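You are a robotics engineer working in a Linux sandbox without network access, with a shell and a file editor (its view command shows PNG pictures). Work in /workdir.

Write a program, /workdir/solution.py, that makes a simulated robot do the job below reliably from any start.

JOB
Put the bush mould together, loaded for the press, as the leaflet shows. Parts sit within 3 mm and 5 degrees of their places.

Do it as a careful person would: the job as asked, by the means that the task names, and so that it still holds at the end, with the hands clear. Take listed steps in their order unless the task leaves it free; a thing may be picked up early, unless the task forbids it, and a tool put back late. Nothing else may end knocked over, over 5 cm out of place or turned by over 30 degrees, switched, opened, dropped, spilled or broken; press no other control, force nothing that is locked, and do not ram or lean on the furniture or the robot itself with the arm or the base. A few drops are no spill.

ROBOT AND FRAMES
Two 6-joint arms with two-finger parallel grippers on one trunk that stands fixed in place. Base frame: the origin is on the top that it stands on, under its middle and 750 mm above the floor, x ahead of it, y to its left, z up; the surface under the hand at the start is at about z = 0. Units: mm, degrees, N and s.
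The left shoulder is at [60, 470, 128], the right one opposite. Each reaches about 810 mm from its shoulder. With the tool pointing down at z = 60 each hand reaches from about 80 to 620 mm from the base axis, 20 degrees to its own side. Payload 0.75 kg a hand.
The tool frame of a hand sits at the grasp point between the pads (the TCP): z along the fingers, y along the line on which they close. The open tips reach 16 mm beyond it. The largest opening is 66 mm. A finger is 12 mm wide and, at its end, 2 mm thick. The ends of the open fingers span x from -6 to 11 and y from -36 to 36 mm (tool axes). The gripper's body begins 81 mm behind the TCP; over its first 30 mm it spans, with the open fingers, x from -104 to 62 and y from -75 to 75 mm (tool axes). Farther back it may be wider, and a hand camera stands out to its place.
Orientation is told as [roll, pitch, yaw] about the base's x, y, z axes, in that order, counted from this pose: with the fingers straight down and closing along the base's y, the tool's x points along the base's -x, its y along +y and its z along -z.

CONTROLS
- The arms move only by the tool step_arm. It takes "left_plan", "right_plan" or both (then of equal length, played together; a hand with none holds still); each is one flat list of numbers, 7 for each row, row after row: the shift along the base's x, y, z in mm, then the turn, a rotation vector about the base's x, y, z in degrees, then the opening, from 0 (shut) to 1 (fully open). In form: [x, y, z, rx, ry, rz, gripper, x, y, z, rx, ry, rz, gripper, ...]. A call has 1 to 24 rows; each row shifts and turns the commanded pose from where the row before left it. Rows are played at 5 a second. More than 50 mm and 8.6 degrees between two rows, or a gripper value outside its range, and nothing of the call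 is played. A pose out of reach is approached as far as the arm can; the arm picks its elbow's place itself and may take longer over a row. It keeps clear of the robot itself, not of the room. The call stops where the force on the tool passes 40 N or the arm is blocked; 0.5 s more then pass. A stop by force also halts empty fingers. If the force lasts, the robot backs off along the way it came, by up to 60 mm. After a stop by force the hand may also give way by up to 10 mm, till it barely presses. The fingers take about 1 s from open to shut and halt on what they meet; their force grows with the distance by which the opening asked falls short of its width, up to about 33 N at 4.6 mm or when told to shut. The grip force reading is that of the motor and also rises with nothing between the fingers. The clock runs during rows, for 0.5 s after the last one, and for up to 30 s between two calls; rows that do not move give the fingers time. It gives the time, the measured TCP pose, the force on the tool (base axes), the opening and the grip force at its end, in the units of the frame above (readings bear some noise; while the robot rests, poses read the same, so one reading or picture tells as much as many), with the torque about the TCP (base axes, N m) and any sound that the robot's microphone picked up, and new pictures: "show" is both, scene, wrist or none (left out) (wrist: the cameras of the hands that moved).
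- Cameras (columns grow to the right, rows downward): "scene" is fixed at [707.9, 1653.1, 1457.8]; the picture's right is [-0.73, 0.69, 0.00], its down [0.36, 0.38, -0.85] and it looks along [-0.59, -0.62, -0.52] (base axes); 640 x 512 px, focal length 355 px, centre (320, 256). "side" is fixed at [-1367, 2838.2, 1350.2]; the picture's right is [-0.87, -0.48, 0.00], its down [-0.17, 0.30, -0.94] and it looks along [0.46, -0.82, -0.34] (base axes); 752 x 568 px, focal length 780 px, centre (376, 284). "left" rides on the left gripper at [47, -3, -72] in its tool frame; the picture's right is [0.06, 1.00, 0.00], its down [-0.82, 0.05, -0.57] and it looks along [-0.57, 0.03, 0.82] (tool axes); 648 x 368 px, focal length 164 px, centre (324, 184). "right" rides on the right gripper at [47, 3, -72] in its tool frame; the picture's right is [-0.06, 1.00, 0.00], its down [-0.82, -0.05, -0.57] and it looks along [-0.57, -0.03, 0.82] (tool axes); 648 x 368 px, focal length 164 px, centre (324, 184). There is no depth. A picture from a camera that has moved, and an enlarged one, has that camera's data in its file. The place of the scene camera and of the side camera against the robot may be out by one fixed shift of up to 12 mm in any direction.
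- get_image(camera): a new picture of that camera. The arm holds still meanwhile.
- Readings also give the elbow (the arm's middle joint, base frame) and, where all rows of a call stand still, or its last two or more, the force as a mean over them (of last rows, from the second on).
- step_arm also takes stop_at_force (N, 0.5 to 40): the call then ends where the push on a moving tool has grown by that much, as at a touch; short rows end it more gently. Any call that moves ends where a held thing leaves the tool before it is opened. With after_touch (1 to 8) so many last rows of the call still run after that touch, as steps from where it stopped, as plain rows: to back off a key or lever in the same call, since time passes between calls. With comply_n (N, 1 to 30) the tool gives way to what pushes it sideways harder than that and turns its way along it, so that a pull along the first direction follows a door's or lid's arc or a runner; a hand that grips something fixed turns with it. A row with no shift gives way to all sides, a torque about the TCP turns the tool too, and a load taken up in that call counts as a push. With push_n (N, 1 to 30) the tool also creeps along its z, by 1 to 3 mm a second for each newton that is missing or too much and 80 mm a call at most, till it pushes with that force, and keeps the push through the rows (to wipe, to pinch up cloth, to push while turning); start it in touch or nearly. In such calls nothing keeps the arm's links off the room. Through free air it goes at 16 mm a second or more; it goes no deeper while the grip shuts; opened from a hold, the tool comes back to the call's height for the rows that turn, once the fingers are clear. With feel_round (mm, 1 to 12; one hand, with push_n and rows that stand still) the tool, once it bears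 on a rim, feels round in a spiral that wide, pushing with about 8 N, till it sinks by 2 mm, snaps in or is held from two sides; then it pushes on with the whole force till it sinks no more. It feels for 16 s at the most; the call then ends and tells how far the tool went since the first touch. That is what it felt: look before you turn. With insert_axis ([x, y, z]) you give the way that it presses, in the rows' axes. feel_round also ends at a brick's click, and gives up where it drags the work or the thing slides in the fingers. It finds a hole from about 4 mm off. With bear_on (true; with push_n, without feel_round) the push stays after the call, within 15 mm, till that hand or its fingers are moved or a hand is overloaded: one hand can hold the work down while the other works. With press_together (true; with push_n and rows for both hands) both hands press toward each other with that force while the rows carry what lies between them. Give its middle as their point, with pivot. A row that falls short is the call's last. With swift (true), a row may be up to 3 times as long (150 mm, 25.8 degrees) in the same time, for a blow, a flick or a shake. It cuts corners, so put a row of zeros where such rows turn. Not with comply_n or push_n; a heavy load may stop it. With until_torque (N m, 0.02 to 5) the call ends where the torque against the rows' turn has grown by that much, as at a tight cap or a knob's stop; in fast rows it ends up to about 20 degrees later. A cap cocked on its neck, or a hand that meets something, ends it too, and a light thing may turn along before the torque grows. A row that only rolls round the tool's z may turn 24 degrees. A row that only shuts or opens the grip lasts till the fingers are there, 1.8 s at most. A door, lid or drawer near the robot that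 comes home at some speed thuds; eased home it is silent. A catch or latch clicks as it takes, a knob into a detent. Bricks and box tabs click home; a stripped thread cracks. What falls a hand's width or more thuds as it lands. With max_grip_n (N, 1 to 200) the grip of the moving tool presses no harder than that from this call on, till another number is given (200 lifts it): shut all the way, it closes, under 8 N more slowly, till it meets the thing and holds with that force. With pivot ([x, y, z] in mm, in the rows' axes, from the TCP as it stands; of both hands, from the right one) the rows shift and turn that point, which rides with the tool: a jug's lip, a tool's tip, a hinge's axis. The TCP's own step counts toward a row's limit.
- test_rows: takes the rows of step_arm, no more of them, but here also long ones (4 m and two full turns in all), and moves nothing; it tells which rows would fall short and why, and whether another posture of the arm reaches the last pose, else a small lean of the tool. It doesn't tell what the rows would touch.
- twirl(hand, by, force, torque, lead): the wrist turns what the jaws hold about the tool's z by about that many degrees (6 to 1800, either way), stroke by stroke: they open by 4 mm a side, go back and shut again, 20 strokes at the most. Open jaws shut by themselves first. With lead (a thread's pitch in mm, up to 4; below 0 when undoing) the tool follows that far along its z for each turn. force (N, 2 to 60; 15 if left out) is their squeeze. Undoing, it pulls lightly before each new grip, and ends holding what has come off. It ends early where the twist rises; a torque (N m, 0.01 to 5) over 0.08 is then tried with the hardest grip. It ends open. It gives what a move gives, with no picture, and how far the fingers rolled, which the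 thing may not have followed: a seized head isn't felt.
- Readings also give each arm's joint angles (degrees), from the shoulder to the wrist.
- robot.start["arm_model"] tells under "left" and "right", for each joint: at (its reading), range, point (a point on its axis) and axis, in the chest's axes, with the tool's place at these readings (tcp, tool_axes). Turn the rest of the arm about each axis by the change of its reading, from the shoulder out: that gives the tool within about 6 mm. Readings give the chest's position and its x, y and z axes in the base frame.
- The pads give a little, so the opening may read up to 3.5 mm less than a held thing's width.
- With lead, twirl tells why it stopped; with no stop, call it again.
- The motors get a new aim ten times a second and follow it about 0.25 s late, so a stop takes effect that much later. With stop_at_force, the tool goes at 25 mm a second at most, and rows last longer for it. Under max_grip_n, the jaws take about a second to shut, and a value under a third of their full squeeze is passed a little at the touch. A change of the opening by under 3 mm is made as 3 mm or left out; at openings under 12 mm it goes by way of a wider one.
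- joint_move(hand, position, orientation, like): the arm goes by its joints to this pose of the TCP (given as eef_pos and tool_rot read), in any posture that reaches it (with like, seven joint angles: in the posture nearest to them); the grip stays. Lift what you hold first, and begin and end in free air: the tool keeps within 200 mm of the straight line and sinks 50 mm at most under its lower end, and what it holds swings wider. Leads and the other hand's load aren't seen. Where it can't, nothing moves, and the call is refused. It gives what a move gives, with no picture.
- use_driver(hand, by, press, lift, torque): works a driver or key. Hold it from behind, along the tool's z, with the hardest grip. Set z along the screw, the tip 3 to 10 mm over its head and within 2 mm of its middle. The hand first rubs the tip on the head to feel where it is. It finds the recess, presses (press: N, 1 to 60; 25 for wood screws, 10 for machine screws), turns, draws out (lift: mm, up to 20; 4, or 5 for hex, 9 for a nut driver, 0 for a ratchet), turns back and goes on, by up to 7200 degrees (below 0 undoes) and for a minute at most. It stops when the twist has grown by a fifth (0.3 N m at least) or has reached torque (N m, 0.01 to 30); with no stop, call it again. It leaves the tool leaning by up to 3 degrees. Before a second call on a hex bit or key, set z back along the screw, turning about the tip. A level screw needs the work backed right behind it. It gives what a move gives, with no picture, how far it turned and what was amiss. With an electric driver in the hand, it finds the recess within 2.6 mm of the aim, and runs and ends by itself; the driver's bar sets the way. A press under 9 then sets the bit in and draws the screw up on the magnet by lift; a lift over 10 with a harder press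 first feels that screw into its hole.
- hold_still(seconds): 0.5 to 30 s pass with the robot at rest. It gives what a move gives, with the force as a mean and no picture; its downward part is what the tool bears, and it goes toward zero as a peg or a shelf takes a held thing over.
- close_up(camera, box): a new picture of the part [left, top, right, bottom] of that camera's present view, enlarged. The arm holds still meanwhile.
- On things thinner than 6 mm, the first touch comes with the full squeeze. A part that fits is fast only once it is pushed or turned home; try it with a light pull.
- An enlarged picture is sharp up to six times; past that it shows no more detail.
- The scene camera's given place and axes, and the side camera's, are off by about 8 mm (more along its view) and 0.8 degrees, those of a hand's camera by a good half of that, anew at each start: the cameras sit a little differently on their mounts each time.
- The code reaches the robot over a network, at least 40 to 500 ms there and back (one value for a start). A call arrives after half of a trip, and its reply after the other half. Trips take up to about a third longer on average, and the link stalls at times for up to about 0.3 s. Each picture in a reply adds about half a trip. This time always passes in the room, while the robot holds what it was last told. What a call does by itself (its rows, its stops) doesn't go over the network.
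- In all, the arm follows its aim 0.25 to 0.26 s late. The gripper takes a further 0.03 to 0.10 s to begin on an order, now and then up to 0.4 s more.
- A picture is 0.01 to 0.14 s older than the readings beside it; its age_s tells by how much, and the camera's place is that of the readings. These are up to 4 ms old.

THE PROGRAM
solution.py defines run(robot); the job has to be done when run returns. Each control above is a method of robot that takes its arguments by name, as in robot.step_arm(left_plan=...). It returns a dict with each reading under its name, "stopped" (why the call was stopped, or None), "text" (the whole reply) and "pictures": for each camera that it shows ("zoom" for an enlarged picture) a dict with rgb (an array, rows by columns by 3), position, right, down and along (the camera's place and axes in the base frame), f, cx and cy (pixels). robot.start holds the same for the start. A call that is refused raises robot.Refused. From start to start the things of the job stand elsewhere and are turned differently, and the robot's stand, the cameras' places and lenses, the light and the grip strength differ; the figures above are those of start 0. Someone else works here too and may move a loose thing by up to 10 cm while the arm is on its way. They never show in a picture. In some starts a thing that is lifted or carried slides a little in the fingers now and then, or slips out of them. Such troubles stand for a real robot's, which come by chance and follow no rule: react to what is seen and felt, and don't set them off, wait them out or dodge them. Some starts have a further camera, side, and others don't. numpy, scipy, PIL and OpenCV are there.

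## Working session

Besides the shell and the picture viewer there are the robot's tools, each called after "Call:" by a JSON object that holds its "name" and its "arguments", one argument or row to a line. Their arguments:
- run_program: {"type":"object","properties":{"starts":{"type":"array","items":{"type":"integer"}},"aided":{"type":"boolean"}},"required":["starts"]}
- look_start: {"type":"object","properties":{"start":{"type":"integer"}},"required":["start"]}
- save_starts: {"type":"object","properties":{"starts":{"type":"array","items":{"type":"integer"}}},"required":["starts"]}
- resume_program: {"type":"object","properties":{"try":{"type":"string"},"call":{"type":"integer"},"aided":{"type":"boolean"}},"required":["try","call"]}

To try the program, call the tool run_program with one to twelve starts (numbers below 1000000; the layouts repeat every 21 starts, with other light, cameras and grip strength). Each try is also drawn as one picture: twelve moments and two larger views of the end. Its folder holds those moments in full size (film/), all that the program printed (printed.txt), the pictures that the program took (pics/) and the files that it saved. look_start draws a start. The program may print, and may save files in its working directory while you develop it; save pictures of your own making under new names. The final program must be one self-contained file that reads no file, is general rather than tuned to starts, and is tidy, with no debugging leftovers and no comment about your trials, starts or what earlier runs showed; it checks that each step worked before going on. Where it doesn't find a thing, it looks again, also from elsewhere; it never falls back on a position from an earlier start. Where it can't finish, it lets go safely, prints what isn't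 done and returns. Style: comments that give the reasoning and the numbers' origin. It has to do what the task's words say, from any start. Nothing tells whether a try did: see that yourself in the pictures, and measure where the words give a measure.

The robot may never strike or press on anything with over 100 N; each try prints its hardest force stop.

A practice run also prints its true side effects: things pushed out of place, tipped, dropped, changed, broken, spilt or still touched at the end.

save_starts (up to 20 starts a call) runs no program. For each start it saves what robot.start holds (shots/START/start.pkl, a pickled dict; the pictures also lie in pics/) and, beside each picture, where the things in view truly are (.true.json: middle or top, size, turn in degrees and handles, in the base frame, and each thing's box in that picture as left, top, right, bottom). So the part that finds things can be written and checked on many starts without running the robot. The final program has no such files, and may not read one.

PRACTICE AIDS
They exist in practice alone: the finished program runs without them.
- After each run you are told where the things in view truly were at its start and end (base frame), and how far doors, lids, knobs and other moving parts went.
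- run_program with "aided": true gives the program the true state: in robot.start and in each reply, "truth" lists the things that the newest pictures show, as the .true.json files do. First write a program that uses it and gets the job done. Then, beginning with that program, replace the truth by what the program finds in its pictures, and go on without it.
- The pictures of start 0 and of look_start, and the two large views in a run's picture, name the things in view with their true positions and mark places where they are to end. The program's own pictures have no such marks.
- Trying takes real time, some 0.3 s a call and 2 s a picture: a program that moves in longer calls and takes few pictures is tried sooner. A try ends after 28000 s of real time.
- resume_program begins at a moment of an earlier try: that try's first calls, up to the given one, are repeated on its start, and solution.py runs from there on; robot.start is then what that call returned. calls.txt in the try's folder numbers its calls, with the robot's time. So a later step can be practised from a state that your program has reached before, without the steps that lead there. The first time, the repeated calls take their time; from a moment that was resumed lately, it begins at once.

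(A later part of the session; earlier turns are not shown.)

```bash
cd /workdir; sed -n 1,420p src/50_job.py
```

```text
# ---------------------------------------------------------------- the job

class Place:
    """Where a part goes, in the base's frame. From `entry` mm above it something guides it."""

    def __init__(self, kind, T, entry):
        self.kind, self.T, self.entry = kind, T, entry
        self.yaws = np.arange(24) * 15 * DEG if kind.is_round else (0, np.pi)
        self.fetched = False    # whether a part has been picked up for it
        self.body = None        # the part that was let go here


def leaflet_places():
    """The leaflet's steps 2 to 9. Each begins on the right, where fewer parts can easily be brought."""
    top = BASE.height / 2
    guide_tops, core_tops = (top - HOLE_DEPTH + pin.height for pin in (GUIDE_PIN, CORE_PIN))
    cavity_top = top + CAVITY_PLATE.height
    pot_top = cavity_top + POT_PLATE.height
    charge_top = pot_top - POT_DEPTH + CHARGE.height
    # The plunger plate's holes begin 12 mm above the plunger's face.
    steps = [(GUIDE_PIN, GUIDE_X, top - HOLE_DEPTH, top), (CORE_PIN, CORE_X, top - HOLE_DEPTH, top),
             (TUBE, CORE_X, top, core_tops), (CAVITY_PLATE, [0], top, guide_tops),
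             (SHELL, CORE_X, top, cavity_top), (POT_PLATE, [0], cavity_top, guide_tops),
             (CHARGE, CHARGE_X, pot_top - POT_DEPTH, pot_top), (PLUNGER_PLATE, [0], charge_top, guide_tops - 12)]
    return [Place(kind, flat(x, 0, foot + kind.height / 2), mouth - foot) for kind, xs, foot, mouth in steps for x in xs]


def is_plate(kind):
    return kind.length > 100


def top_plate(bodies):
    return [body for body in bodies if is_plate(body.kind)][-1]


def span(held):
    """How wide a held part is between the fingers."""
    return (held.kind.length, held.kind.width, held.kind.height)[np.argmax(np.abs(held.T[1, :3]))]


def by_its_ends(held):
    """That grasp only serves to take a part out of a tight spot."""
    return abs(span(held) - held.kind.width) > 1


def room_to_open(held):
    """An opening that leaves 5 mm on either side of a part."""
    return min(MAX_OPENING, span(held) + 10)


def upended(T, up):
    """A round part's pose with that end called its top which points along `up`."""
    return T if T[:3, 2] @ up > 0 else T @ pose(np.diag([1.0, -1, -1]))


def grasp(body, yaw, lean, share=1.0):
    """The tool pose that takes a body by its top, and the body's pose in that tool frame.

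    A lying part in a tight spot is taken at another `share` of the way from its middle to there.
    """
    kind, T = body.kind, body.T
    corner = 6 * abs(np.sin(lean))      # a leaning fingertip's corner is that much below its middle
    if tilt_of(T) < 45 * DEG:
        T = upended(T, UP)
        R, depth = T[:3, :3] @ attitude(yaw, lean), kind.bite / 2 - corner
    else:
        R, depth = attitude(np.arctan2(T[1, 2], T[0, 2]) + yaw, lean), min(5, kind.width / 2 - 2 - corner)
        T = upended(T, R[:, 1] - R[:, 2] * (1, 1, 0))   # its top is towards the hand, or at one pad
    tip = apply(T, share * (kind.height - kind.bite) / 2 * UP) + R[:, 2] * depth / np.cos(lean)
    if abs(R[:, 1] @ T[:3, 2]) > 0.7:
        # By its ends: it may lie along a wall, so only half of each 12 mm pad goes on it.
        back = -share * min(kind.width / 2 - 1, 8) * unit(R[:, 2] * (1, 1, 0))
        tip = T[:3, 3] + back - min(depth, kind.bite - kind.width / 2) * UP
    tool = pose(R, tip - R @ TIP)
    return tool, Body(kind, inverse(tool) @ T)


class Option:
    """A way to do something, and how easy it is for the arm (see Job.ease)."""

    def __init__(self, ease=-np.inf, **what):
        self.ease = ease
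        self.__dict__.update(what)

    def __bool__(self):
        return bool(self.ease > -np.inf)


def easiest(options):
    return max(options, key=lambda option: option.ease, default=Option())


HOVER = 16.0        # a held part's height over its entry while the camera looks
EASY_ENOUGH = 20.0  # of 21.3: no need to look for a better way


class Job(Bench):
    def __init__(self, robot):
        super().__init__(robot)
        self.places = self.to_do = leaflet_places()
        self.tried = []     # grasps for the present place: one that has failed is second choice
        self.put_downs = 0  # tries at emptying the hand since the last grasp

    # -- planning

    def ease(self, arm, tool, opening, rise, bodies, held=None):
        """Points for working at a pose and `rise` mm above it: up to 12 for clearance, 4.5 for
        slack in the joints and 4.8 for a bent elbow, which places the tool more precisely."""
        q = arm.solve(tool)
        high = None if q is None else arm.solve(shifted(tool, rise * UP), q)
        if high is None:
            return -np.inf
        hand = hand_solids(tool, opening, held)
        bottom = lowest(hand)
        # What is lower than the fingertips can't be met on the way down.
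        obstacles = Obstacles([solid for solid in solids_of(bodies) if highest([solid]) > bottom - 0.5])
        clear = min(obstacles.clearance(hand), lowest(hand[2:]))
        if clear < 2.5 or bottom < -0.5:
            return -np.inf
        return (min(clear, 12) + 0.3 * min(arm.slack(q), arm.slack(high), 15)
                + 0.12 * min(min(q[2], high[2]) / DEG - 20, 40) - (0.02 * abs(q[3]) + 0.004 * abs(q[5])) / DEG)

    def plan_seat(self, arm, held, place):
        """How to turn a held part for its place."""
        if by_its_ends(held):
            return Option()
        target = self.base @ place.T
        rim = highest(solids_of([top_plate(self.built())]))
        # What the part goes over ends up between the fingers with it.
        bodies = [body for body in self.bodies() if is_plate(body.kind) or norm((body.T - target)[:2, 3]) > 5]
        options = []
        for yaw in place.yaws:
            seat = place.T @ flat(0, 0, 0, yaw)
            tool = self.base @ seat @ inverse(held.T)
            # It is let go that much above its place, so that the fingertips stay above the rim.
            height = max(0.0, rim + 0.8 - lowest(finger_solids(tool, room_to_open(held))))
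            if height < place.entry - 2 or held.kind is CHARGE:
                rise = place.entry + HOVER + 8 - height
                ease = self.ease(arm, shifted(tool, height * UP), room_to_open(held), rise, bodies)
                options.append(Option(ease, seat=seat, height=height))
        return easiest(options)

    def plan_spot(self, arm, held, spot):
        """How to stand a held part on a free spot, or else to lay it there with room to turn it up."""
        kind, bodies, options = held.kind, self.bodies(), []
        x, _, z = FINGERS_DOWN @ held.T[:3, 2]
        lean = 0 if by_its_ends(held) else wrap(np.arctan2(-z, x), np.pi)
        lying = pose(attitude(0, lean) @ held.T[:3, :3], kind.width / 2 * UP)
        obstacles = Obstacles(solids_of(bodies))
        for rest, yaw in itertools.product([kind.rest] + [lying] * kind.is_round, np.arange(12) * 30 * DEG):
            body = Body(kind, flat(*spot, 0, yaw) @ rest)
            if obstacles.clearance(solids_of([body])) > 20:
                tools = [body.T @ inverse(held.T)] + [grasp(body, 0, 45 * DEG)[0]] * (rest is lying)
                ease = min(self.ease(arm, tool, room_to_open(held), 50, bodies) for tool in tools)
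                options.append(Option(ease - 3 * (rest is lying), T=body.T))
        return easiest(options)

    def free_spots(self, kind):
        """Places with room round them, those first that are within easy reach of both arms."""
        obstacles = Obstacles(solids_of(self.bodies()))
        disc = post((0, 1, kind.width / 2 + 10), (0, 60, kind.width / 2 + 25))
        spots = [(x, y) for x in range(130, 440, 25) for y in range(-400, 301, 25)
                 if obstacles.clearance([(disc, flat(x, y))]) > 15]
        return sorted(spots, key=lambda spot: abs(spot[1]) + 0.5 * abs(spot[0] - 170))

    def plan_pick(self, body, onward):
        """The arm and grasp for a body; `onward(arm, held)` plans what follows with it."""
        kind, options = body.kind, []
        others = [other for other in self.bodies() if other is not body]
        upright = tilt_of(body.T) < 45 * DEG
        is_short = max(kind.length, kind.height) < MAX_OPENING - 10
        yaws = np.arange(0, 360, 15 if upright and kind.is_round else 90 if is_short else 180) * DEG
        # A lying part has to turn by a right angle: at best half of it before the grasp, half after.
        shares, leans = (((1,), (0, 10, 20, -12, 30, -24, -34, 40, -44, 50)) if upright else
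                         ((1, 1.2, 0, -1.2), (45, -45, 40, -40, 50, 33, -33, 25, -25, 16, -16, 8, -8)))
        for share, lean in itertools.product(shares, leans):
            cost = 0.1 * (abs(lean) if upright else 45 + abs(45 - abs(lean))) + 5 * (share != 1)
            for arm in self.arms:
                picks = []
                for yaw in yaws:
                    tool, held = grasp(body, yaw, lean * DEG, share)
                    ease = self.ease(arm, tool, room_to_open(held), kind.bite + 45, others)
                    ease -= 5 * sum(norm(gap(tool, T) / np.r_[[25 * DEG] * 3, 10, 10, 10]) < 1 for T in self.tried)
                    picks.append(Option(ease, arm=arm, body=body, grasp=(yaw, lean * DEG, share), held=held))
                for pick in [easiest(picks)] if upright and kind.is_round else picks:
                    if pick:
                        pick.then = onward(arm, pick.held)
                        pick.ease = (pick.ease + pick.then.ease - cost) / 2
                        options.append(pick)
            if easiest(options).ease > EASY_ENOUGH - cost - 1:
                break
        return easiest(options)

    def plan_moves(self, parts):
        """Ways to move one of `parts` to a free spot: the handiest spots first, then fewer of the others."""
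        parts = [body for body in parts if self.plan_pick(body, lambda arm, held: Option(EASY_ENOUGH))]
        spots = self.free_spots(parts[0].kind) if parts else []
        for spot in spots[:12:2] + spots[12::6]:
            yield easiest(self.plan_pick(body, lambda arm, held: self.plan_spot(arm, held, spot)) for body in parts)

    def plan_fetch(self, parts, place):
        """How to bring one of `parts` to a place: straight there, or else by way of a free spot."""
        def seat(arm, held):
            return self.plan_seat(arm, held, place)

        direct = easiest(self.plan_pick(body, seat) for body in parts)
        if direct.ease <= 12:
            for move in self.plan_moves(parts):
                if move.ease > direct.ease and self.plan_pick(Body(place.kind, move.then.T), seat).ease > 12:
                    return move
        return direct

    def plan_clearing(self, parts, place):
        """How to move aside a loose neighbour that keeps the hand from `parts`."""
        others = [body for body in self.loose if body not in parts]
        for other in sorted(others, key=lambda body: min(norm((body.T - part.T)[:2, 3]) for part in parts))[:4]:
            self.loose.remove(other)
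            helps = self.plan_fetch(parts, place)
            self.loose.append(other)
            move = helps and next(filter(None, self.plan_moves([other])), None)
            if move:
                return move
        return Option()

    def plan(self, place):
        """What to pick up next for a place, and what to do with it."""
        parts = [body for body in self.loose if body.kind is place.kind]
        if not parts:
            raise Surprise("no %s is in sight" % place.kind.name)
        # One that has missed its place would be in the way of the next.
        parts = [body for body in parts if (np.abs(apply(inverse(self.base), body.T[:3, 3])[:2])
                                            < (BASE.length / 2, BASE.width / 2)).all()] or parts
        plan = self.plan_fetch(parts, place) or self.plan_clearing(parts, place)
        if not plan:
            raise Surprise("neither arm can bring the %s to its place" % place.kind.name)
        return plan

    # -- picking

    def look_at(self, arm, body):
        """Measure a loose part from close by. It may have been moved since the survey."""
        kind, others = body.kind, [other for other in self.bodies() if other is not body]
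        view = arm.picture(apply(body.T, body.shape.corners()), 18)
        spread = np.r_[0.7 * DEG, 0.7 * DEG, 10 * DEG, 10, 10, 2.5]
        starts = [shifted(body.T, (x, y, 0)) for x, y in ((0, 0), (4, 0), (-4, 0), (0, 4), (0, -4))]
        match = best(fit(body.shape, T, [view], spread, 2.5, 0.3, others, body.T) for T in starts)
        # From straight above a part may glare white; then only a very good fit counts.
        if match.merit() < (FOUND if has_colour(kind, match.T, [view], others) else 0.68):
            self.misses.append(body)
            raise Surprise("the %s isn't where it was" % kind.name)
        body.T = match.T

    def pick(self, plan):
        arm, body, kind = plan.arm, plan.body, plan.body.kind
        self.tried.append(grasp(body, *plan.grasp)[0])
        arm.grip = room_to_open(plan.held)
        self.travel(arm, shifted(self.tried[-1], (kind.bite + 25) * UP))
        self.look_at(arm, body)
        tool, held = grasp(body, *plan.grasp)
        over = highest(solids_of([body])) + 3 - lowest(finger_solids(tool, 0))
        arm.approach(shifted(tool, over * UP), [TIP], 1.5)
        arm.slide(shifted(tool, 2.5 * UP), free=False)
        for limit in (14, 9, 8, 8):     # the joints' friction alone may leave the first move 10 mm short
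            miss = apply(arm.tool(), TIP) - apply(tool, TIP)
            if norm(miss) > limit:
                raise Surprise("the fingers met something on their way down to the %s" % kind.name)
            if abs(miss @ tool[:3, 1]) < 0.8 and norm(miss[:2]) < 1.5 and miss[2] < 1.2:
                break
            arm.step(tool, [TIP])
        arm.set_grip(0, rest=2, max_grip_n=15 if kind is CHARGE else 200)
        self.loose.remove(body)
        # The pads centre the part between them.
        planned = inverse(arm.tool()) @ tool
        arm.held, self.put_downs = Body(kind, shifted(planned @ held.T, -apply(planned, TIP) * (0, 1, 0))), 0
        self.check_hold(arm)

    def check_hold(self, arm):
        """The opening reads up to 3.5 mm less than a held thing's width."""
        held = arm.held
        if not -5.5 < arm.opening - span(held) < 2:
            arm.held, arm.grip = None, min(MAX_OPENING, max(arm.opening + 6, room_to_open(held)))
            raise Surprise("the fingers stand %.1f mm apart, so they don't hold the %s" % (arm.opening, held.kind.name))

    def look_in_hand(self, arm, view):
        """Measure how the held part sits. The pads leave it free to slide and turn along them.

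        Unless it has slipped, it is within a degree and a millimetre of where it was taken. Steel
        over steel shows faintly, so a pose far from there has to fit clearly better.
        """
        held, axes = arm.held, np.kron(np.eye(2), view.tool[:3, :3])
        T = view.tool @ held.T
        firm, loose = (axes @ np.diag(np.r_[np.array(turns) * DEG, shifts] ** 2) @ axes.T for turns, shifts in
                       (((0.7, 0.7, 0.7), (1, 0.5, 1.5)), ((1.5, 8, 1.5), (5, 0.8, 5))))
        match = fit(held.kind.gripped, T, [view], firm, 1, 0.2)
        starts = [T] if match.merit() > 0.68 else [
            nudge(T, np.r_[angle * DEG * view.tool[:3, 1], 0, 0, -drop])
            for drop in (0, 3, 6, 9, 13) for angle in (0, 7, -7, 15, -15)]
        slipped = best(fit(held.kind.gripped, start, [view], loose, 2.5, 0.2) for start in starts)
        if slipped.merit() > match.merit() + 0.05:
            match = slipped
        if match.merit() < 0.35:
            raise Trouble("the %s doesn't show between the fingers as it should" % held.kind.name)
        held.T = inverse(view.tool) @ match.T

    # -- placing

    def look_at_mould(self, view, members, part):
        """The base's pose as a picture of the mould's `members` has it; `part` goes on them."""
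        mould, spread = Assembly(members), np.r_[0.3 * DEG, 0.3 * DEG, 2 * DEG, 5, 5, 1.5]
        match = best(fit(mould, self.base, [view], spread, reach, 0.4, [part]) for reach in (1.5, 4))
        if match.merit() < 0.45:
            raise Surprise("the mould isn't where it was")
        base = match.T
        if norm((base - self.base)[:2, 3]) > 4:
            self.base = level(base)
        if is_plate(part.kind):
            return base
        # The plate that takes a small part has a play of its own on the guide pins.
        plate = top_plate(members)
        others = [part] + [Body(body.kind, base @ body.T) for body in members if body is not plate]
        spread = np.r_[[0.3 * DEG] * 3, 0.8, 0.8, 0.5]
        return fit(plate.shape, base @ plate.T, [view], spread, 1.2, 0.2, others).T @ inverse(plate.T)

    def hover(self, arm, place, plan):
        """A pose near a place from which the camera sees both the held part and the mould."""
        kind, (along, across) = place.kind, self.base[:3, :2].T
        tool = shifted(self.base @ plan.seat @ inverse(arm.held.T), (place.entry + HOVER) * UP)
        if kind is CHARGE:
            # Only an end of the pot tells where it lies lengthwise: the one on the camera's side.
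            return shifted(tool, (22 * np.sign(tool[:3, 0] @ along) - place.T[0, 3]) * along)
        if is_plate(kind):
            # A plate would hide the mould, so it hovers beside it, rather far than near.
            bodies = self.bodies()
            sides = [(abs(side), shifted(tool, side * across + 0.3 * abs(side) * UP)) for side in (130, -130, 95, -95)]
            return max(sides, key=lambda side: side[0] / 7 + self.ease(arm, side[1], arm.opening, 10, bodies, arm.held))[1]
        return tool

    def aim(self, arm, place):
        """Hover over a place and see the held part and the mould in one picture, so that what
        the arm is off by drops out. Returns the plan and the base's pose as seen."""
        kind = place.kind
        for _ in range(3):
            plan = self.plan_seat(arm, arm.held, place)
            if not plan:
                raise Trouble("the %s can't reach its place as it sits in the hand" % kind.name)
            self.travel(arm, self.hover(arm, place, plan))
            self.check_hold(arm)
            before, part = arm.held.T, arm.tool() @ arm.held.T
            below = pose(self.base[:3, :3], part[:3, 3] - (place.entry + HOVER) * UP)
            points = np.vstack([apply(below, cuboid((-45, 45), (-30, 30), (0, 12)).corners),
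                                apply(part, kind.shape.corners())])
            view = arm.picture(None if is_plate(kind) else points, 4)
            self.look_in_hand(arm, view)
            base = self.look_at_mould(view, self.mould, Body(kind, view.tool @ arm.held.T))
            if norm(gap(arm.held.T, before)[:3]) < 6 * DEG:
                return plan, base
        raise Trouble("the %s keeps turning in the fingers" % kind.name)

    def enter(self, arm, mouth, leading, within):
        """Start the held part into its place; tells whether it went in.

        With the tool at `mouth`, the part's `leading` points are level with what guides it. Each
        step strays by about 0.6 mm, so the part is only pushed while it is `within` so many mm of
        its line, and else moved across. A chamfer may need 10 N to draw it in.
        """
        arm.approach(shifted(mouth, 2.5 * UP), leading, within)
        self.check_hold(arm)
        push = 0
        for _ in range(14):
            height = arm.tool()[2, 3] - mouth[2, 3]
            if height < -3.5 or push > 12:
                break
            if height > -1.5 and arm.off_line(mouth, leading) > within + 0.3:
                arm.step(shifted(mouth, min(height + 0.3, 2) * UP), leading, free=False)
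            else:
                arm.step(shifted(mouth, (min(height, 0) - 2.5) * UP), leading, False, push)
                push += 4 * (arm.tool()[2, 3] - mouth[2, 3] > min(height, 0) - 1)
        return height < -3.5

    def lower(self, arm, goal, is_well=lambda: True):
        """Straight down to `goal`, while all is well; tells whether the tool got there, give or take 3 mm.

        The line lies halfway between where the part was seen to go and where it has been led.
        The soft joints push with about 1.5 N for each mm that the command lies beyond what the
        part meets, so 10 mm at a time stays gentle.
        """
        goal, push = shifted(goal, (arm.tool() - goal)[:3, 3] * (0.5, 0.5, 0)), 0
        height = arm.tool()[2, 3] - goal[2, 3]
        while push <= 8 and height > 1.5 and is_well():
            arm.slide(shifted(goal, max(0, height - 10) * UP), 11, False, push)
            before, height = height, arm.tool()[2, 3] - goal[2, 3]
            push = 0 if height < before - 1.5 else push + 4
        return height < 3

    def thread(self, arm, place, seat):
        """Lower a plate along the guide pins to `seat`; tells whether it got there.

        Where one hole catches, the plate turns between the pads, and from 3.3 degrees on (1.4 mm
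        of play in 24) it wedges. So it is seen before each step, and at 2 degrees its lower end
        is raised again.
        """
        def ends():
            self.check_hold(arm)
            self.look_in_hand(arm, arm.picture())
            return apply(arm.tool() @ arm.held.T, [(x, 0, 0) for x in GUIDE_X])[:, 2] - seat[2, 3]

        for _ in range(4):
            if self.lower(arm, seat @ inverse(arm.held.T), lambda: np.ptp(ends()) < 2 * DEG * np.ptp(GUIDE_X)):
                return True
            height = ends().max()
            arm.slide(shifted(seat @ inverse(arm.held.T), height * UP), 4, False)
            # It may have caught on a pin's very top, or have left the hand at too steep a lean.
            if height > place.entry - 3 or not self.plan_seat(arm, arm.held, place):
                break
        return False

    def let_go(self, arm, in_pot=False):
        """A charge hangs free over the pot, whose walls leave the fingers 1 mm a side to open."""
        held, arm.held = arm.held, None
```

```bash
cd /workdir; sed -n 420,720p src/50_job.py; cat src/90_run.py
```

```text
        held, arm.held = arm.held, None
        if not in_pot:
            arm.relax()
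        arm.set_grip(span(held) + 2.2 if in_pot else room_to_open(held), rest=2)
        arm.slide(shifted(arm.tool(), (held.kind.bite + 14) * UP), free=False)

    def insert(self, arm, place):
        """Put the held part in its place."""
        kind = place.kind
        for _ in range(5):
            plan, base = self.aim(arm, place)
            seated = base @ plan.seat @ inverse(arm.held.T)
            mouth, release = (shifted(seated, height * UP) for height in (place.entry, plan.height))
            if is_plate(kind):
                arm.slide(shifted(mouth, (HOVER + 6) * UP), 16)
            ends = GUIDE_X if is_plate(kind) else (0,) if kind.is_round else (15, -15)
            leading = apply(arm.held.T, [(x, 0, -kind.height / 2) for x in ends])
            if kind is CHARGE:
                # The pot leaves it 4 mm of play and the fingers no room: it falls the last 11 mm.
                arm.approach(shifted(release, 2.5 * UP), leading, 0.95)
                is_in = -2 < (arm.tool() - release)[2, 3] < 4.5 and arm.off_line(release, leading) < 1.3
            elif is_plate(kind):
                is_in = self.enter(arm, mouth, leading, 0.9) and self.thread(arm, place, release @ arm.held.T)
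            else:
                is_in = self.enter(arm, mouth, leading, 0.6) and self.lower(arm, release)
            self.check_hold(arm)
            if is_in:
                self.put(place, plan.seat)
                return self.let_go(arm, kind is CHARGE)
            print("The %s came to rest %.0f mm above its place; aiming again." % (kind.name, (arm.tool() - seated)[2, 3]))
            arm.relax()
            arm.slide(shifted(arm.tool(), ((mouth - arm.tool())[2, 3] + HOVER + 6) * UP), 6, False)
        raise Surprise("the %s doesn't go in" % kind.name)

    def viewpoints(self, point, slant, both_ends=False):
        """Poses from which a hand's camera looks down on a point, `slant` off the vertical and
        from 200 mm; the easiest first, and the arm that is there. `both_ends` of the mould show
        only from straight beside it."""
        # Only so far ahead of the tool's axis is there neither the picture's rim nor a finger.
        options, ahead = [], np.clip(slant, 8 * DEG, 20 * DEG)
        for arm, yaw in itertools.product(self.arms, (90, -90, 55, -55, 125, -125)):
            R = attitude(yaw_of(self.base) + yaw * DEG, slant - ahead)
            tool = pose(R, point - R @ (arm.mount[:3, 3] + 200 * np.array([-np.sin(ahead), 0, np.cos(ahead)])))
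            ease = self.ease(arm, tool, MAX_OPENING, 30, self.bodies()) + 10 * (arm is self.active)
            options.append(Option(ease + 30 * (both_ends and abs(yaw) == 90), arm=arm, tool=tool))
        if not any(options):
            raise Surprise("neither camera gets a view of the mould")
        return sorted(filter(None, options), key=lambda option: -option.ease)

    def measure(self, arm, place):
        """How the part at a place sits, in the base's frame.

        The edges of a part that is home lie close to those of its seat and can draw a fit away,
        so a raised pose has to fit clearly better: all the more in the pot, whose walls are dark.
        """
        kind, seat, members = place.kind, place.body.T, [body for body in self.mould if body is not place.body]
        half = np.array([max(50, kind.length / 2), 35, kind.height / 2])
        points = apply(self.base @ place.T, cuboid(*zip(-half, half)).corners)
        view = arm.picture(np.vstack([points, apply(self.base, BASE.shape.corners())]) if is_plate(kind) else points, 6)
        base = self.look_at_mould(view, members, Body(kind, self.base @ seat))
        if is_plate(kind):
            # Pins and plates can lean together, so only the base itself tells where the place is.
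            spread = np.r_[0.3 * DEG, 0.3 * DEG, DEG, 5, 5, 1]
            base = fit(BASE.shape, base, [view], spread, 2, 0.25, self.built(base)[1:], level(base)).T
        others, play = [Body(body.kind, base @ body.T) for body in members], 0.6 if kind.is_round else 2.5
        spread = np.r_[0.4 * DEG, 0.4 * DEG, play * DEG, play, play, 0.5]
        home = best(fit(kind.shape, base @ flat(x, 0) @ seat, [view], spread, 1.5, 0.25, others)
                    for x in ((0, 2.5, -2.5) if is_plate(kind) else (0,)))
        spread = np.r_[4 * DEG, 4 * DEG, 2 * play * DEG, 2 * play, 2 * play, 8]
        raised = best(fit(kind.shape, shifted(base @ seat, height * UP), [view], spread, 2.0, 0.25, others)
                      for height in np.arange(2, place.entry + 3, 4.0))
        match = raised if raised.merit() > home.merit() + (0.17 if kind is CHARGE else 0.05) else home
        match.T = inverse(base) @ match.T
        return match

    def measure_charges(self):
        """Where each charge in the pot lies, and the shift that would take it to its place.

        From one side the pot's dark walls can pass for a charge's edge, so it is seen from two.
        """
        members = [body for body in self.mould if body.kind is not CHARGE]
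        base, views = self.base, []
        seats = [base @ body.T for body in self.mould if body.kind is CHARGE]
        pot = apply(base @ top_plate(members).T, cuboid((-65, 65), (-28, 28), (0, 10)).corners)
        for slant in (8, -8):
            option = self.viewpoints(pot.mean(0), slant * DEG)[0]
            self.travel(option.arm, option.tool)
            views.append(option.arm.picture(pot, 6))
            views[-1].align(self.look_at_mould(views[-1], members, Body(CHARGE, seats[-1])), base)
        others = [Body(body.kind, base @ body.T) for body in members]
        spread = np.r_[0.4 * DEG, 0.4 * DEG, 4 * DEG, 2.5, 2.5, 0.5]
        # The pot leaves a charge 5 mm of play lengthwise and 4 mm across.
        starts = [flat(x, y) for x in (-5, -2.5, 0, 2.5, 5) for y in (-3, 0, 3)]
        found = [best(fit(CHARGE.shape, seat @ start, views, spread, 1.5, 0.25, others) for start in starts).T
                 for seat in seats]
        if any(abs(wrap(yaw_of(T) - yaw_of(seat))) > 5 * DEG for T, seat in zip(found, seats)):
            print("A rubber charge lies more than 5 degrees askew in the pot.")
        return [(T, (seat - T)[:3, 3] * (1, 1, 0)) for T, seat in zip(found, seats)]

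    def drag(self, T, shift):
        """Shift a charge that lies at T in the pot, with the shut fingertips pressed on its top."""
        top, options = apply(T, CHARGE.height / 2 * UP), []
        for arm, yaw in itertools.product(self.arms, yaw_of(T) + np.arange(4) * 90 * DEG):
            tool = pose(attitude(yaw, 0), top - attitude(yaw, 0) @ TIP)
            options.append(Option(self.ease(arm, shifted(tool, 2 * UP), 0, 50, self.bodies()), arm=arm, tool=tool))
        if not any(options):
            return
        arm, tool = easiest(options).arm, easiest(options).tool
        arm.grip = 0
        self.travel(arm, shifted(tool, 30 * UP))
        arm.approach(shifted(tool, 4 * UP), [TIP], 1.5)
        arm.step(shifted(tool, -2 * UP), [TIP], False, 2)
        arm.haul(shift, 2.5)
        arm.slide(shifted(arm.tool(), 25 * UP), free=False)

    def centre_charges(self):
        """Letting go of one charge can shift the other, so each time all are measured. They are
        brought to within 1.5 of the 3 mm allowed; the rest is for the pot plate's own play."""
        for drags_left in reversed(range(12)):
            T, shift = max(self.measure_charges(), key=lambda found: norm(found[1]))
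            if norm(shift) < 1.5:
                return
            if drags_left:
                self.drag(T, shift)
        print("A rubber charge still lies %.1f mm off its place." % norm(shift))

    def shove(self, plate, shift):
        """Push a plate by `shift` along or across its length, with the shut fingertips.

        The fingers lean by more than their edges slope (19 and 11 degrees), so that only the tip's
        corner touches, 5.5 mm from its middle. The command leads by a mm more at a time, as in `Arm.haul`.
        """
        ahead, options = unit(shift), []
        half = np.abs(ahead @ self.base[:3, :2]) @ (plate.kind.length, plate.kind.width) / 2
        tip = plate.T[:3, 3] - (half + 5.5) * ahead
        for arm, (yaw, lean) in itertools.product(self.arms, ((0, 27), (180, -19))):
            R = attitude(np.arctan2(ahead[1], ahead[0]) + yaw * DEG, lean * DEG)
            tool = pose(R, tip - R @ TIP)
            ease = self.ease(arm, shifted(tool, -16 * ahead), MAX_OPENING, 50, self.bodies())
            options.append(Option(ease, arm=arm, tool=tool))
        if not any(options):
            return
        arm, tool = easiest(options).arm, easiest(options).tool
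        arm.grip = 0
        self.travel(arm, shifted(tool, 4 * UP - 20 * ahead))
        for distance in (12, 7, 3):
            arm.slide(shifted(tool, -distance * ahead))
        for lead in range(12):
            arm.step(shifted(tool, shift + lead * ahead), [TIP], free=False)
            if (tip + shift - apply(arm.tool(), TIP)) @ ahead < 0.5:
                break
        arm.slide(shifted(tool, -16 * ahead), free=False)
        arm.grip = MAX_OPENING

    def centre_plate(self, arm, place):
        """Shove a plate towards its place, unless it is within 1.1 mm; tells whether it was.

        The guide pins can lean by 3 degrees, which takes a plate 2 mm along, with all that is in it.
        The plunger plate would drag the charges, so it is left to ride on the pot plate.
        """
        if place.kind is PLUNGER_PLATE:
            place = next(done for done in self.places if done.kind is POT_PLATE)
        T = self.measure(arm, place).T
        shift = (place.body.T - T)[:2, 3]
        if norm(shift) < 1.1:
            return True
        axis = np.argmax(np.abs(shift))
        self.shove(Body(place.kind, self.base @ T), shift[axis] * self.base[:3, axis])
        return False

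    def put(self, place, T):
        place.body = Body(place.kind, T)
        self.mould.append(place.body)

    def verify(self, place, shoves_left=5):
        """A part has to sit within 3 mm and 5 degrees; else, seen so thrice, it counts as loose again."""
        kind = place.kind
        # From aslant heights show as well as shifts; but then the pot's walls mirror a charge.
        slant = 8 if kind is CHARGE else 35 if is_plate(kind) else 45
        for option in self.viewpoints((self.base @ place.T)[:3, 3], slant * DEG, is_plate(kind))[:3]:
            self.travel(option.arm, option.tool)
            match = self.measure(option.arm, place)
            off = gap(match.T, place.body.T)
            if match.merit() < 0.35:
                continue
            if kind is CHARGE and abs(off[5]) < 2:      # on the pot's floor no fingers get round it again
                return self.centre_charges()
            if is_plate(kind) and abs(off[5]) < 2 and shoves_left and not self.centre_plate(option.arm, place):
                return self.verify(place, shoves_left - 1)
            # A small part is measured against the plate it sits in, which leaves less for its own share.
            if norm(off[3:]) < (3 if is_plate(kind) else 2.5) and norm(off[:2] if kind.is_round else off[:3]) < 4 * DEG:
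                return
        self.mould.remove(place.body)
        place.body = None
        if match.merit() < 0.35:
            raise Surprise("the %s doesn't show in its place" % kind.name)
        self.loose.append(Body(kind, self.base @ match.T))
        raise Trouble("the %s sits %.1f mm and %.1f degrees off its place" % (kind.name, norm(off[3:]), norm(off[:3]) / DEG))

    def stand(self, arm, plan):
        """Stand the held part on the top, as `plan_spot` planned it."""
        kind = arm.held.kind
        self.travel(arm, shifted(plan.T @ inverse(arm.held.T), 30 * UP))
        self.check_hold(arm)
        self.look_in_hand(arm, arm.picture(apply(arm.tool() @ arm.held.T, kind.shape.corners()), 15))
        tool = plan.T @ inverse(arm.held.T)
        if self.ease(arm, tool, room_to_open(arm.held), 30, self.bodies()) == -np.inf:
            raise Trouble("the %s can't be put down there as it sits in the hand" % kind.name)
        arm.approach(shifted(tool, 3 * UP), [TIP], 3)
        arm.step(shifted(tool, -1.5 * UP), [TIP], free=False)
        self.loose.append(Body(kind, shifted(plan.T, (arm.tool() - tool)[:3, 3] * (1, 1, 0))))
        self.let_go(arm)

    def empty_hand(self, arm):
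        """Stand what a hand holds on a free spot; failing that twice, lay it down there as it hangs."""
        self.check_hold(arm)
        self.put_downs += 1
        spots = sorted(self.free_spots(arm.held.kind), key=lambda spot: norm(spot - arm.tool()[:2, 3]))
        for spot in spots[:30:3] if self.put_downs <= 2 else ():
            plan = self.plan_spot(arm, arm.held, spot)
            if plan.ease > 12:
                return self.stand(arm, plan)
        for spot in spots:
            tool = pose(arm.tool()[:3, :3], (*spot, 0))
            tool = shifted(tool, -lowest(hand_solids(tool, arm.opening, arm.held)) * UP)
            if self.ease(arm, tool, room_to_open(arm.held), 50, self.bodies()) > 0:
                self.travel(arm, shifted(tool, 30 * UP))
                self.lower(arm, tool)
                self.forget()
                return self.let_go(arm)
        raise Trouble("there is no spot to put down the %s" % arm.held.kind.name)

    # -- the whole

    def bring(self, place):
        for _ in range(3):
            plan = self.plan(place)
            self.pick(plan)
            place.fetched = True
            if hasattr(plan.then, "seat"):
                return self.insert(plan.arm, place)
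            self.stand(plan.arm, plan.then)
        raise Trouble("the %s doesn't get any nearer to its place" % place.kind.name)

    def fill(self, place):
        """One try at a place, from wherever the last one ended."""
        for arm in self.arms:
            if arm.held:
                self.empty_hand(arm)
        if not (self.stock_known and (place.body or any(body.kind is place.kind for body in self.loose))):
            self.take_stock([later for later in self.to_do if not later.body])
            # Whether a part that has dropped into its place sits well, `verify` will tell.
            for body in self.loose[:]:
                if body.kind is place.kind and not place.body and norm((body.T - self.base @ place.T)[:3, 3]) < 8:
                    self.loose.remove(body)
                    self.misses.append(body)
                    self.put(place, place.T)
        if not place.body:
            self.bring(place)
        self.verify(place)

    def assemble(self):
        self.calibrate()
        while self.to_do:
            self.persist(self.fill, 14, self.to_do[0])
            self.to_do, self.tried = self.to_do[1:], []

    def persist(self, action, tries, *arguments):
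        for left in reversed(range(tries)):
            try:
                return action(*arguments)
            except (Trouble, self.robot.Refused) as trouble:
                if not left:
                    raise Trouble(trouble)
                print("Trying again: %s." % trouble)
                if isinstance(trouble, Surprise):
                    self.forget()

    def withdraw(self, arm):
        if arm.held:
            self.empty_hand(arm)
        self.park(arm)


def run(robot):
    job = Job(robot)
    try:
        job.assemble()
        print("The mould is together and loaded.")
    except Trouble as trouble:
        print("Stopping, as %s. Not in the mould: %s." % (trouble, ", ".join(place.kind.name for place in job.to_do)))
    for arm in job.arms:
        try:
            job.persist(job.withdraw, 3, arm)
        except Trouble as trouble:
            print("The %s hand isn't clear: %s." % (arm.name, trouble))
```

```bash
cd /workdir; cat dev/an53.py; cat dev/st.py; cat dev/mc.py; cat src/15_parts.py
```

```text
# which extra freedoms of a grasp reach the lying parts that have no plan?
from mc import *
def case507():
    run='025_start24'
    for c in calls_of(run):
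        job=job_at(run,c); pl=job.to_do[0]
        if pl.kind is TUBE and pl.T[0,3]<-1: break
    b=[x for x in job.loose if x.kind is TUBE][0]
    d=job.base[:2,3]-(307,-39)
    b.T=flat(*(d+(377,58)),0,106*DEG)@pose(turn([0,np.pi/2,0]),b.kind.width/2*UP)
    blk=[x for x in job.scenery if x.kind is BLOCK][0]; blk.T=flat(*(d+(415,-30)),10,np.pi/2)
    return job,pl,b,dict(seed=-1,kind=b.kind.name,near=Obstacles(solids_of([blk])).clearance(solids_of([b])))
def general(body,ends,yaw,lean,roll,slide,up):
    kind,T=body.kind,body.T
    R=attitude(np.arctan2(T[1,2],T[0,2])+yaw,lean)
    if not ends: R=turn(roll*T[:3,2])@R
    corner=6*abs(np.sin(lean))
    if ends: tip=T[:3,3]-min(5,kind.width/2-2-corner,kind.bite-kind.width/2)*UP+slide*unit(np.cross(T[:3,2],UP))+up*UP
    else: tip=T[:3,3]+slide*T[:3,2]+R[:,2]*(min(5,kind.width/2-2-corner)-up)/np.cos(lean)
    return pose(R,tip-R@TIP)
def probe(seed):
    job,pl,b,d=case507() if seed<0 else case(seed)
    if not b.kind.is_round: return None
    kind=b.kind; others=[x for x in job.bodies() if x is not b]; res={}
    fam=[]
    L=kind.height/2-4; W=kind.width/2-1
    for lean in (0,8,-8,16,-16,25,-25,35,-35,45,-45):
        for yaw in (0,180):
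            for s in (-L,0,L):
                for roll in (0,15,-15): fam.append(('across'+(' roll' if roll else ''),False,yaw,lean,roll,s,0))
            if kind.height<50:
                for s in (-W,-4,4,W):
                    for up in (0,kind.width/4+1): fam.append(('ends'+(' far' if abs(s)>4 else '')+(' up' if up else ''),True,yaw+90,lean,0,s,up))
    for name,ends,yaw,lean,roll,s,up in fam:
        tool=general(b,ends,yaw*DEG,lean*DEG,roll*DEG,s,up)
        for m in (10,6):
            k=name+(' narrow' if m<10 else '')
            if k in res: continue
            for arm in job.arms:
                if job.ease(arm,tool,(kind.height if ends else kind.width)+m,kind.bite+45,others)>-np.inf: res[k]=(lean,round(s))
    return d['seed'],d['kind'],d['near'],res
if __name__=='__main__':
    seeds=[-1]+[d['seed'] for d in pickle.load(open('/tmp/mc2.pkl','rb')) if d['how']=='NONE']
    with mp.Pool(2) as P:
        for r in P.imap(probe,seeds):
            if r: print(*r,flush=True)
# offline access to a run's saved states and views
from offline import *
exec(open('/workdir/dev/trace.py').read()[open('/workdir/dev/trace.py').read().index('KINDS = '):].split('def _save')[0])
def job_at(run,call): return load_state(None,pickle.load(open('/workdir/runs/%s/states/%04d.pkl'%(run,call),'rb')))
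def calls_of(run): return sorted(int(f[-8:-4]) for f in glob.glob('/workdir/runs/%s/states/*.pkl'%run))
_logs={}
def views_between(run,job,a,b):
    if run not in _logs: _logs[run]=load(run,False)[1]
    arms={x.name:x for x in job.arms};V=[]
    for i,(n,kw,r,tag) in enumerate(_logs[run][:b]):
        if 'left_eef_pos' in r:
            for x in job.arms:
                if x.name+'_plan' in kw or kw.get('hand')==x.name: x.read(r)
        elif n in('close_up','get_image') and i+1>=a and kw['camera'] in arms:
            v=View(arms[kw['camera']],list(unpack(dict(r))['pictures'].values())[0]);v.call=i+1;v.truth=r.get('truth');V.append(v)
    return V
# Monte Carlo of drops: how often is there no plan?
import os
os.environ['OMP_NUM_THREADS']=os.environ['OPENBLAS_NUM_THREADS']='1'
from st import *
import multiprocessing as mp
RUNS=['025_start%d'%s for s in range(21,33)]+['027_start%d'%s for s in (33,34,35,36,37,38,39,40,61)]
def case(seed):
    rng=np.random.default_rng(seed)
    run=RUNS[rng.integers(len(RUNS))]
    for _ in range(50):
        c=rng.choice(calls_of(run)); job=job_at(run,c); pl=job.to_do[0]
        parts=[b for b in job.loose if b.kind is pl.kind]
        if job.stock_known and parts and not pl.body: break
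    kind=pl.kind; b=parts[rng.integers(len(parts))]
    # it has to be fetched sooner or later: the others of its kind are gone by then
    job.loose=[x for x in job.loose if x.kind is not kind or x is b]
    others=[x for x in job.bodies() if x is not b]; ob=Obstacles(solids_of(others))
    lying=kind.is_round and rng.random()<(0.6 if kind is not SHELL else .3)
    rest=pose(turn([0,np.pi/2,0]),kind.width/2*UP) if lying else kind.rest
    p0=b.T[:2,3].copy(); y0=yaw_of(b.T)
    for _ in range(200):
        p=p0+(job.base[:2,3]-p0)*rng.random()**3+rng.normal(0,25,2)
        b.T=flat(*p,0,y0+rng.normal(0,.4) if is_plate(kind) else rng.uniform(0,7))@rest
        if ob.clearance(solids_of([b]))>.3 and not overlaps(b,others): break
    else: return None
    rolled=0
    if lying:
        d=unit(np.cross(b.T[:3,2],UP))
        for rolled in range(int(rng.exponential(40))):
            T=shifted(b.T,d)
            if ob.clearance([(s,T) for s in kind.shape.solids])<.3: break
            b.T=T
    near=sorted((round(float(Obstacles(solids_of([o])).clearance(solids_of([b]))),1),o.kind.name) for o in others)[:2]
    return job,pl,b,dict(seed=seed,run=run,kind=kind.name,lying=bool(lying),at=b.T[:2,3].round().tolist(),near=near)
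def one(seed):
    c=case(seed)
    if not c: return None
    job,pl,b,d=c; t=time.time()
    try:
        p=job.plan(pl); d['how']=getattr(p,'how',None) or ('blocker' if p.body is not b else 'direct' if hasattr(p.then,'seat') else 'relay'); d['ease']=round(float(p.ease),1)
    except Trouble as e: d['how']='NONE'
    d['t']=round(time.time()-t,1)
    return d
if __name__=='__main__':
    seeds=range(int(sys.argv[1])) if sys.argv[1].isdigit() else [d['seed'] for d in pickle.load(open(sys.argv[1],'rb')) if d['how']=='NONE']
    with mp.Pool(os.cpu_count()) as P: R=[r for r in P.map(one,seeds,1) if r]
    pickle.dump(R,open(sys.argv[2],'wb'))
    import collections
    for k in sorted({(r['kind'],r['lying']) for r in R}): print(k,dict(collections.Counter(r['how'] for r in R if (r['kind'],r['lying'])==k)))
    print('max t',max(r['t'] for r in R))
    for r in R:
        if r['how']=='NONE': print(r['seed'],r['kind'],'lying' if r['lying'] else '',r['at'],r['near'],r['t'])
# ---------------------------------------------------------------- the kit
# Sizes are those of the kit's parts, measured in enlarged pictures to about 0.2 mm.

class Kind:
    """A sort of thing. Its frame is at its middle, z up as it sits in the mould.

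    `bite` is how far down from its top the fingertips take it; `weight` is in N; `gripped` is
    the shape of a soft thing between the fingers.
    """

    def __init__(self, name, shape, bite=0.0, weight=0.0, colour=None, is_round=False, gripped=None):
        self.name, self.shape, self.bite, self.weight = name, shape, bite, weight
        self.colour, self.is_round, self.gripped = colour, is_round, gripped or shape
        self.length, self.width, self.height = np.ptp(shape.corners(), axis=0)
        self.rest = flat(0, 0, -shape.corners()[:, 2].min())


class Body:
    def __init__(self, kind, T):
        self.kind, self.shape, self.T = kind, kind.shape, T


GUIDE_X, CORE_X, CHARGE_X = (86, -86), (47, 0, -47), (28.5, -28.5)
HOLE_DEPTH, POT_DEPTH, POT = 16.5, 16.0, (119.5, 37.2)


def holes(xs, diameter):
    return [(x, diameter) for x in xs]


def pot_plate_shape():
    shape, (x, y) = plate_shape(204, 56, -10, 10, holes(GUIDE_X, 17.4)), np.array(POT) / 2
    rim = np.array([(x, y, 10), (x, -y, 10), (-x, -y, 10), (-x, y, 10)])
    for i in range(4):
        shape.line(rim[i - 1], rim[i], UP, UP)
    shape.solids = [cuboid((-102, 102), (-28, 28), (-10, 10 - POT_DEPTH))]
    for side in (1, -1):
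        shape.solids += [cuboid((side * x, side * 102), (-28, 28), (-10, 10)),
                         cuboid((-x, x), (side * y, side * 28), (-10, 10))]
    return shape


def plunger_plate_shape():
    shape = plate_shape(204, 56, 1, 11, holes(GUIDE_X, 17.4))
    shape.solids.append(cuboid((-59, 59), (-18, 18), (-11, 1)))
    return shape


def leaflet_shape():
    """An A3 sheet with a printed frame, leaning back on a prop; x points away from the reader."""
    shape, rise, front = Shape(4.0), unit(np.array([135.0, 0, 265])), (-0.89, 0, 0.45)
    for margin in (0, 8.5):
        ends = [margin * rise + (0, side * (210 - margin), 0) for side in (1, -1)]
        shape.line(*ends, front, front)
        for end in ends:
            shape.line(end, end + 250 * rise, front, front)
    shape.solids.append(Solid([(x, y, z) for x, z in ((-3, 0), (132, 265), (193, 0)) for y in (-213, 213)]))
    return shape


def solid_shape(*solids):
    shape = Shape(0)
    shape.solids = list(solids)
    return shape


BASE = Kind("mould base", plate_shape(220, 90, -12, 12, holes(GUIDE_X, 16.9) + holes(CORE_X, 12.9)))
GUIDE_PIN = Kind("guide pin", Turned(16, 87, 2.5), 20, 1.3, is_round=True)
CORE_PIN = Kind("core pin", Turned(12, 40.5, 1.5), 16, is_round=True)
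TUBE = Kind("inner tube", Turned(19, 24, 0.65, 12.6), 14, colour="brass", is_round=True)
SHELL = Kind("outer shell", Turned(36, 24, 0.85, 30.3), 9, colour="black", is_round=True)
CAVITY_PLATE = Kind("cavity plate", plate_shape(204, 56, -12, 12, holes(GUIDE_X, 17.4) + holes(CORE_X, 37.4)), 18, 4.9)
POT_PLATE = Kind("pot plate", pot_plate_shape(), 16, 4.4)
PLUNGER_PLATE = Kind("plunger plate", plunger_plate_shape(), 14, 4.4)
CHARGE = Kind("rubber charge", slab_shape((52, 29, 12), 2), 6.5, colour="black", gripped=slab_shape((52, 28.35, 12), 2))
LEAFLET = Kind("leaflet", leaflet_shape())
BLOCK = Kind("pin block", plate_shape(250, 48, -10, 10, []))
BLOCK_PLACES = [flat(x, 0, -4 + GUIDE_PIN.height / 2) for x in (104, -104)]
MAST = Kind("mast", solid_shape(post((0, 0, 49), (0, 52, 49)), post((0, 50, 43), (0, 118, 34)),
                                post((0, 100, 24), (-150, 620, 24))))
# With the margin that the robot's own guard keeps round it, as test_rows tells it.
ARM_FOOT = Kind("arm's foot", solid_shape(post((0, 0, 112), (0, 110, 112), (0, 145, 100), (0, 185, 76), (0, 205, 40))))
```

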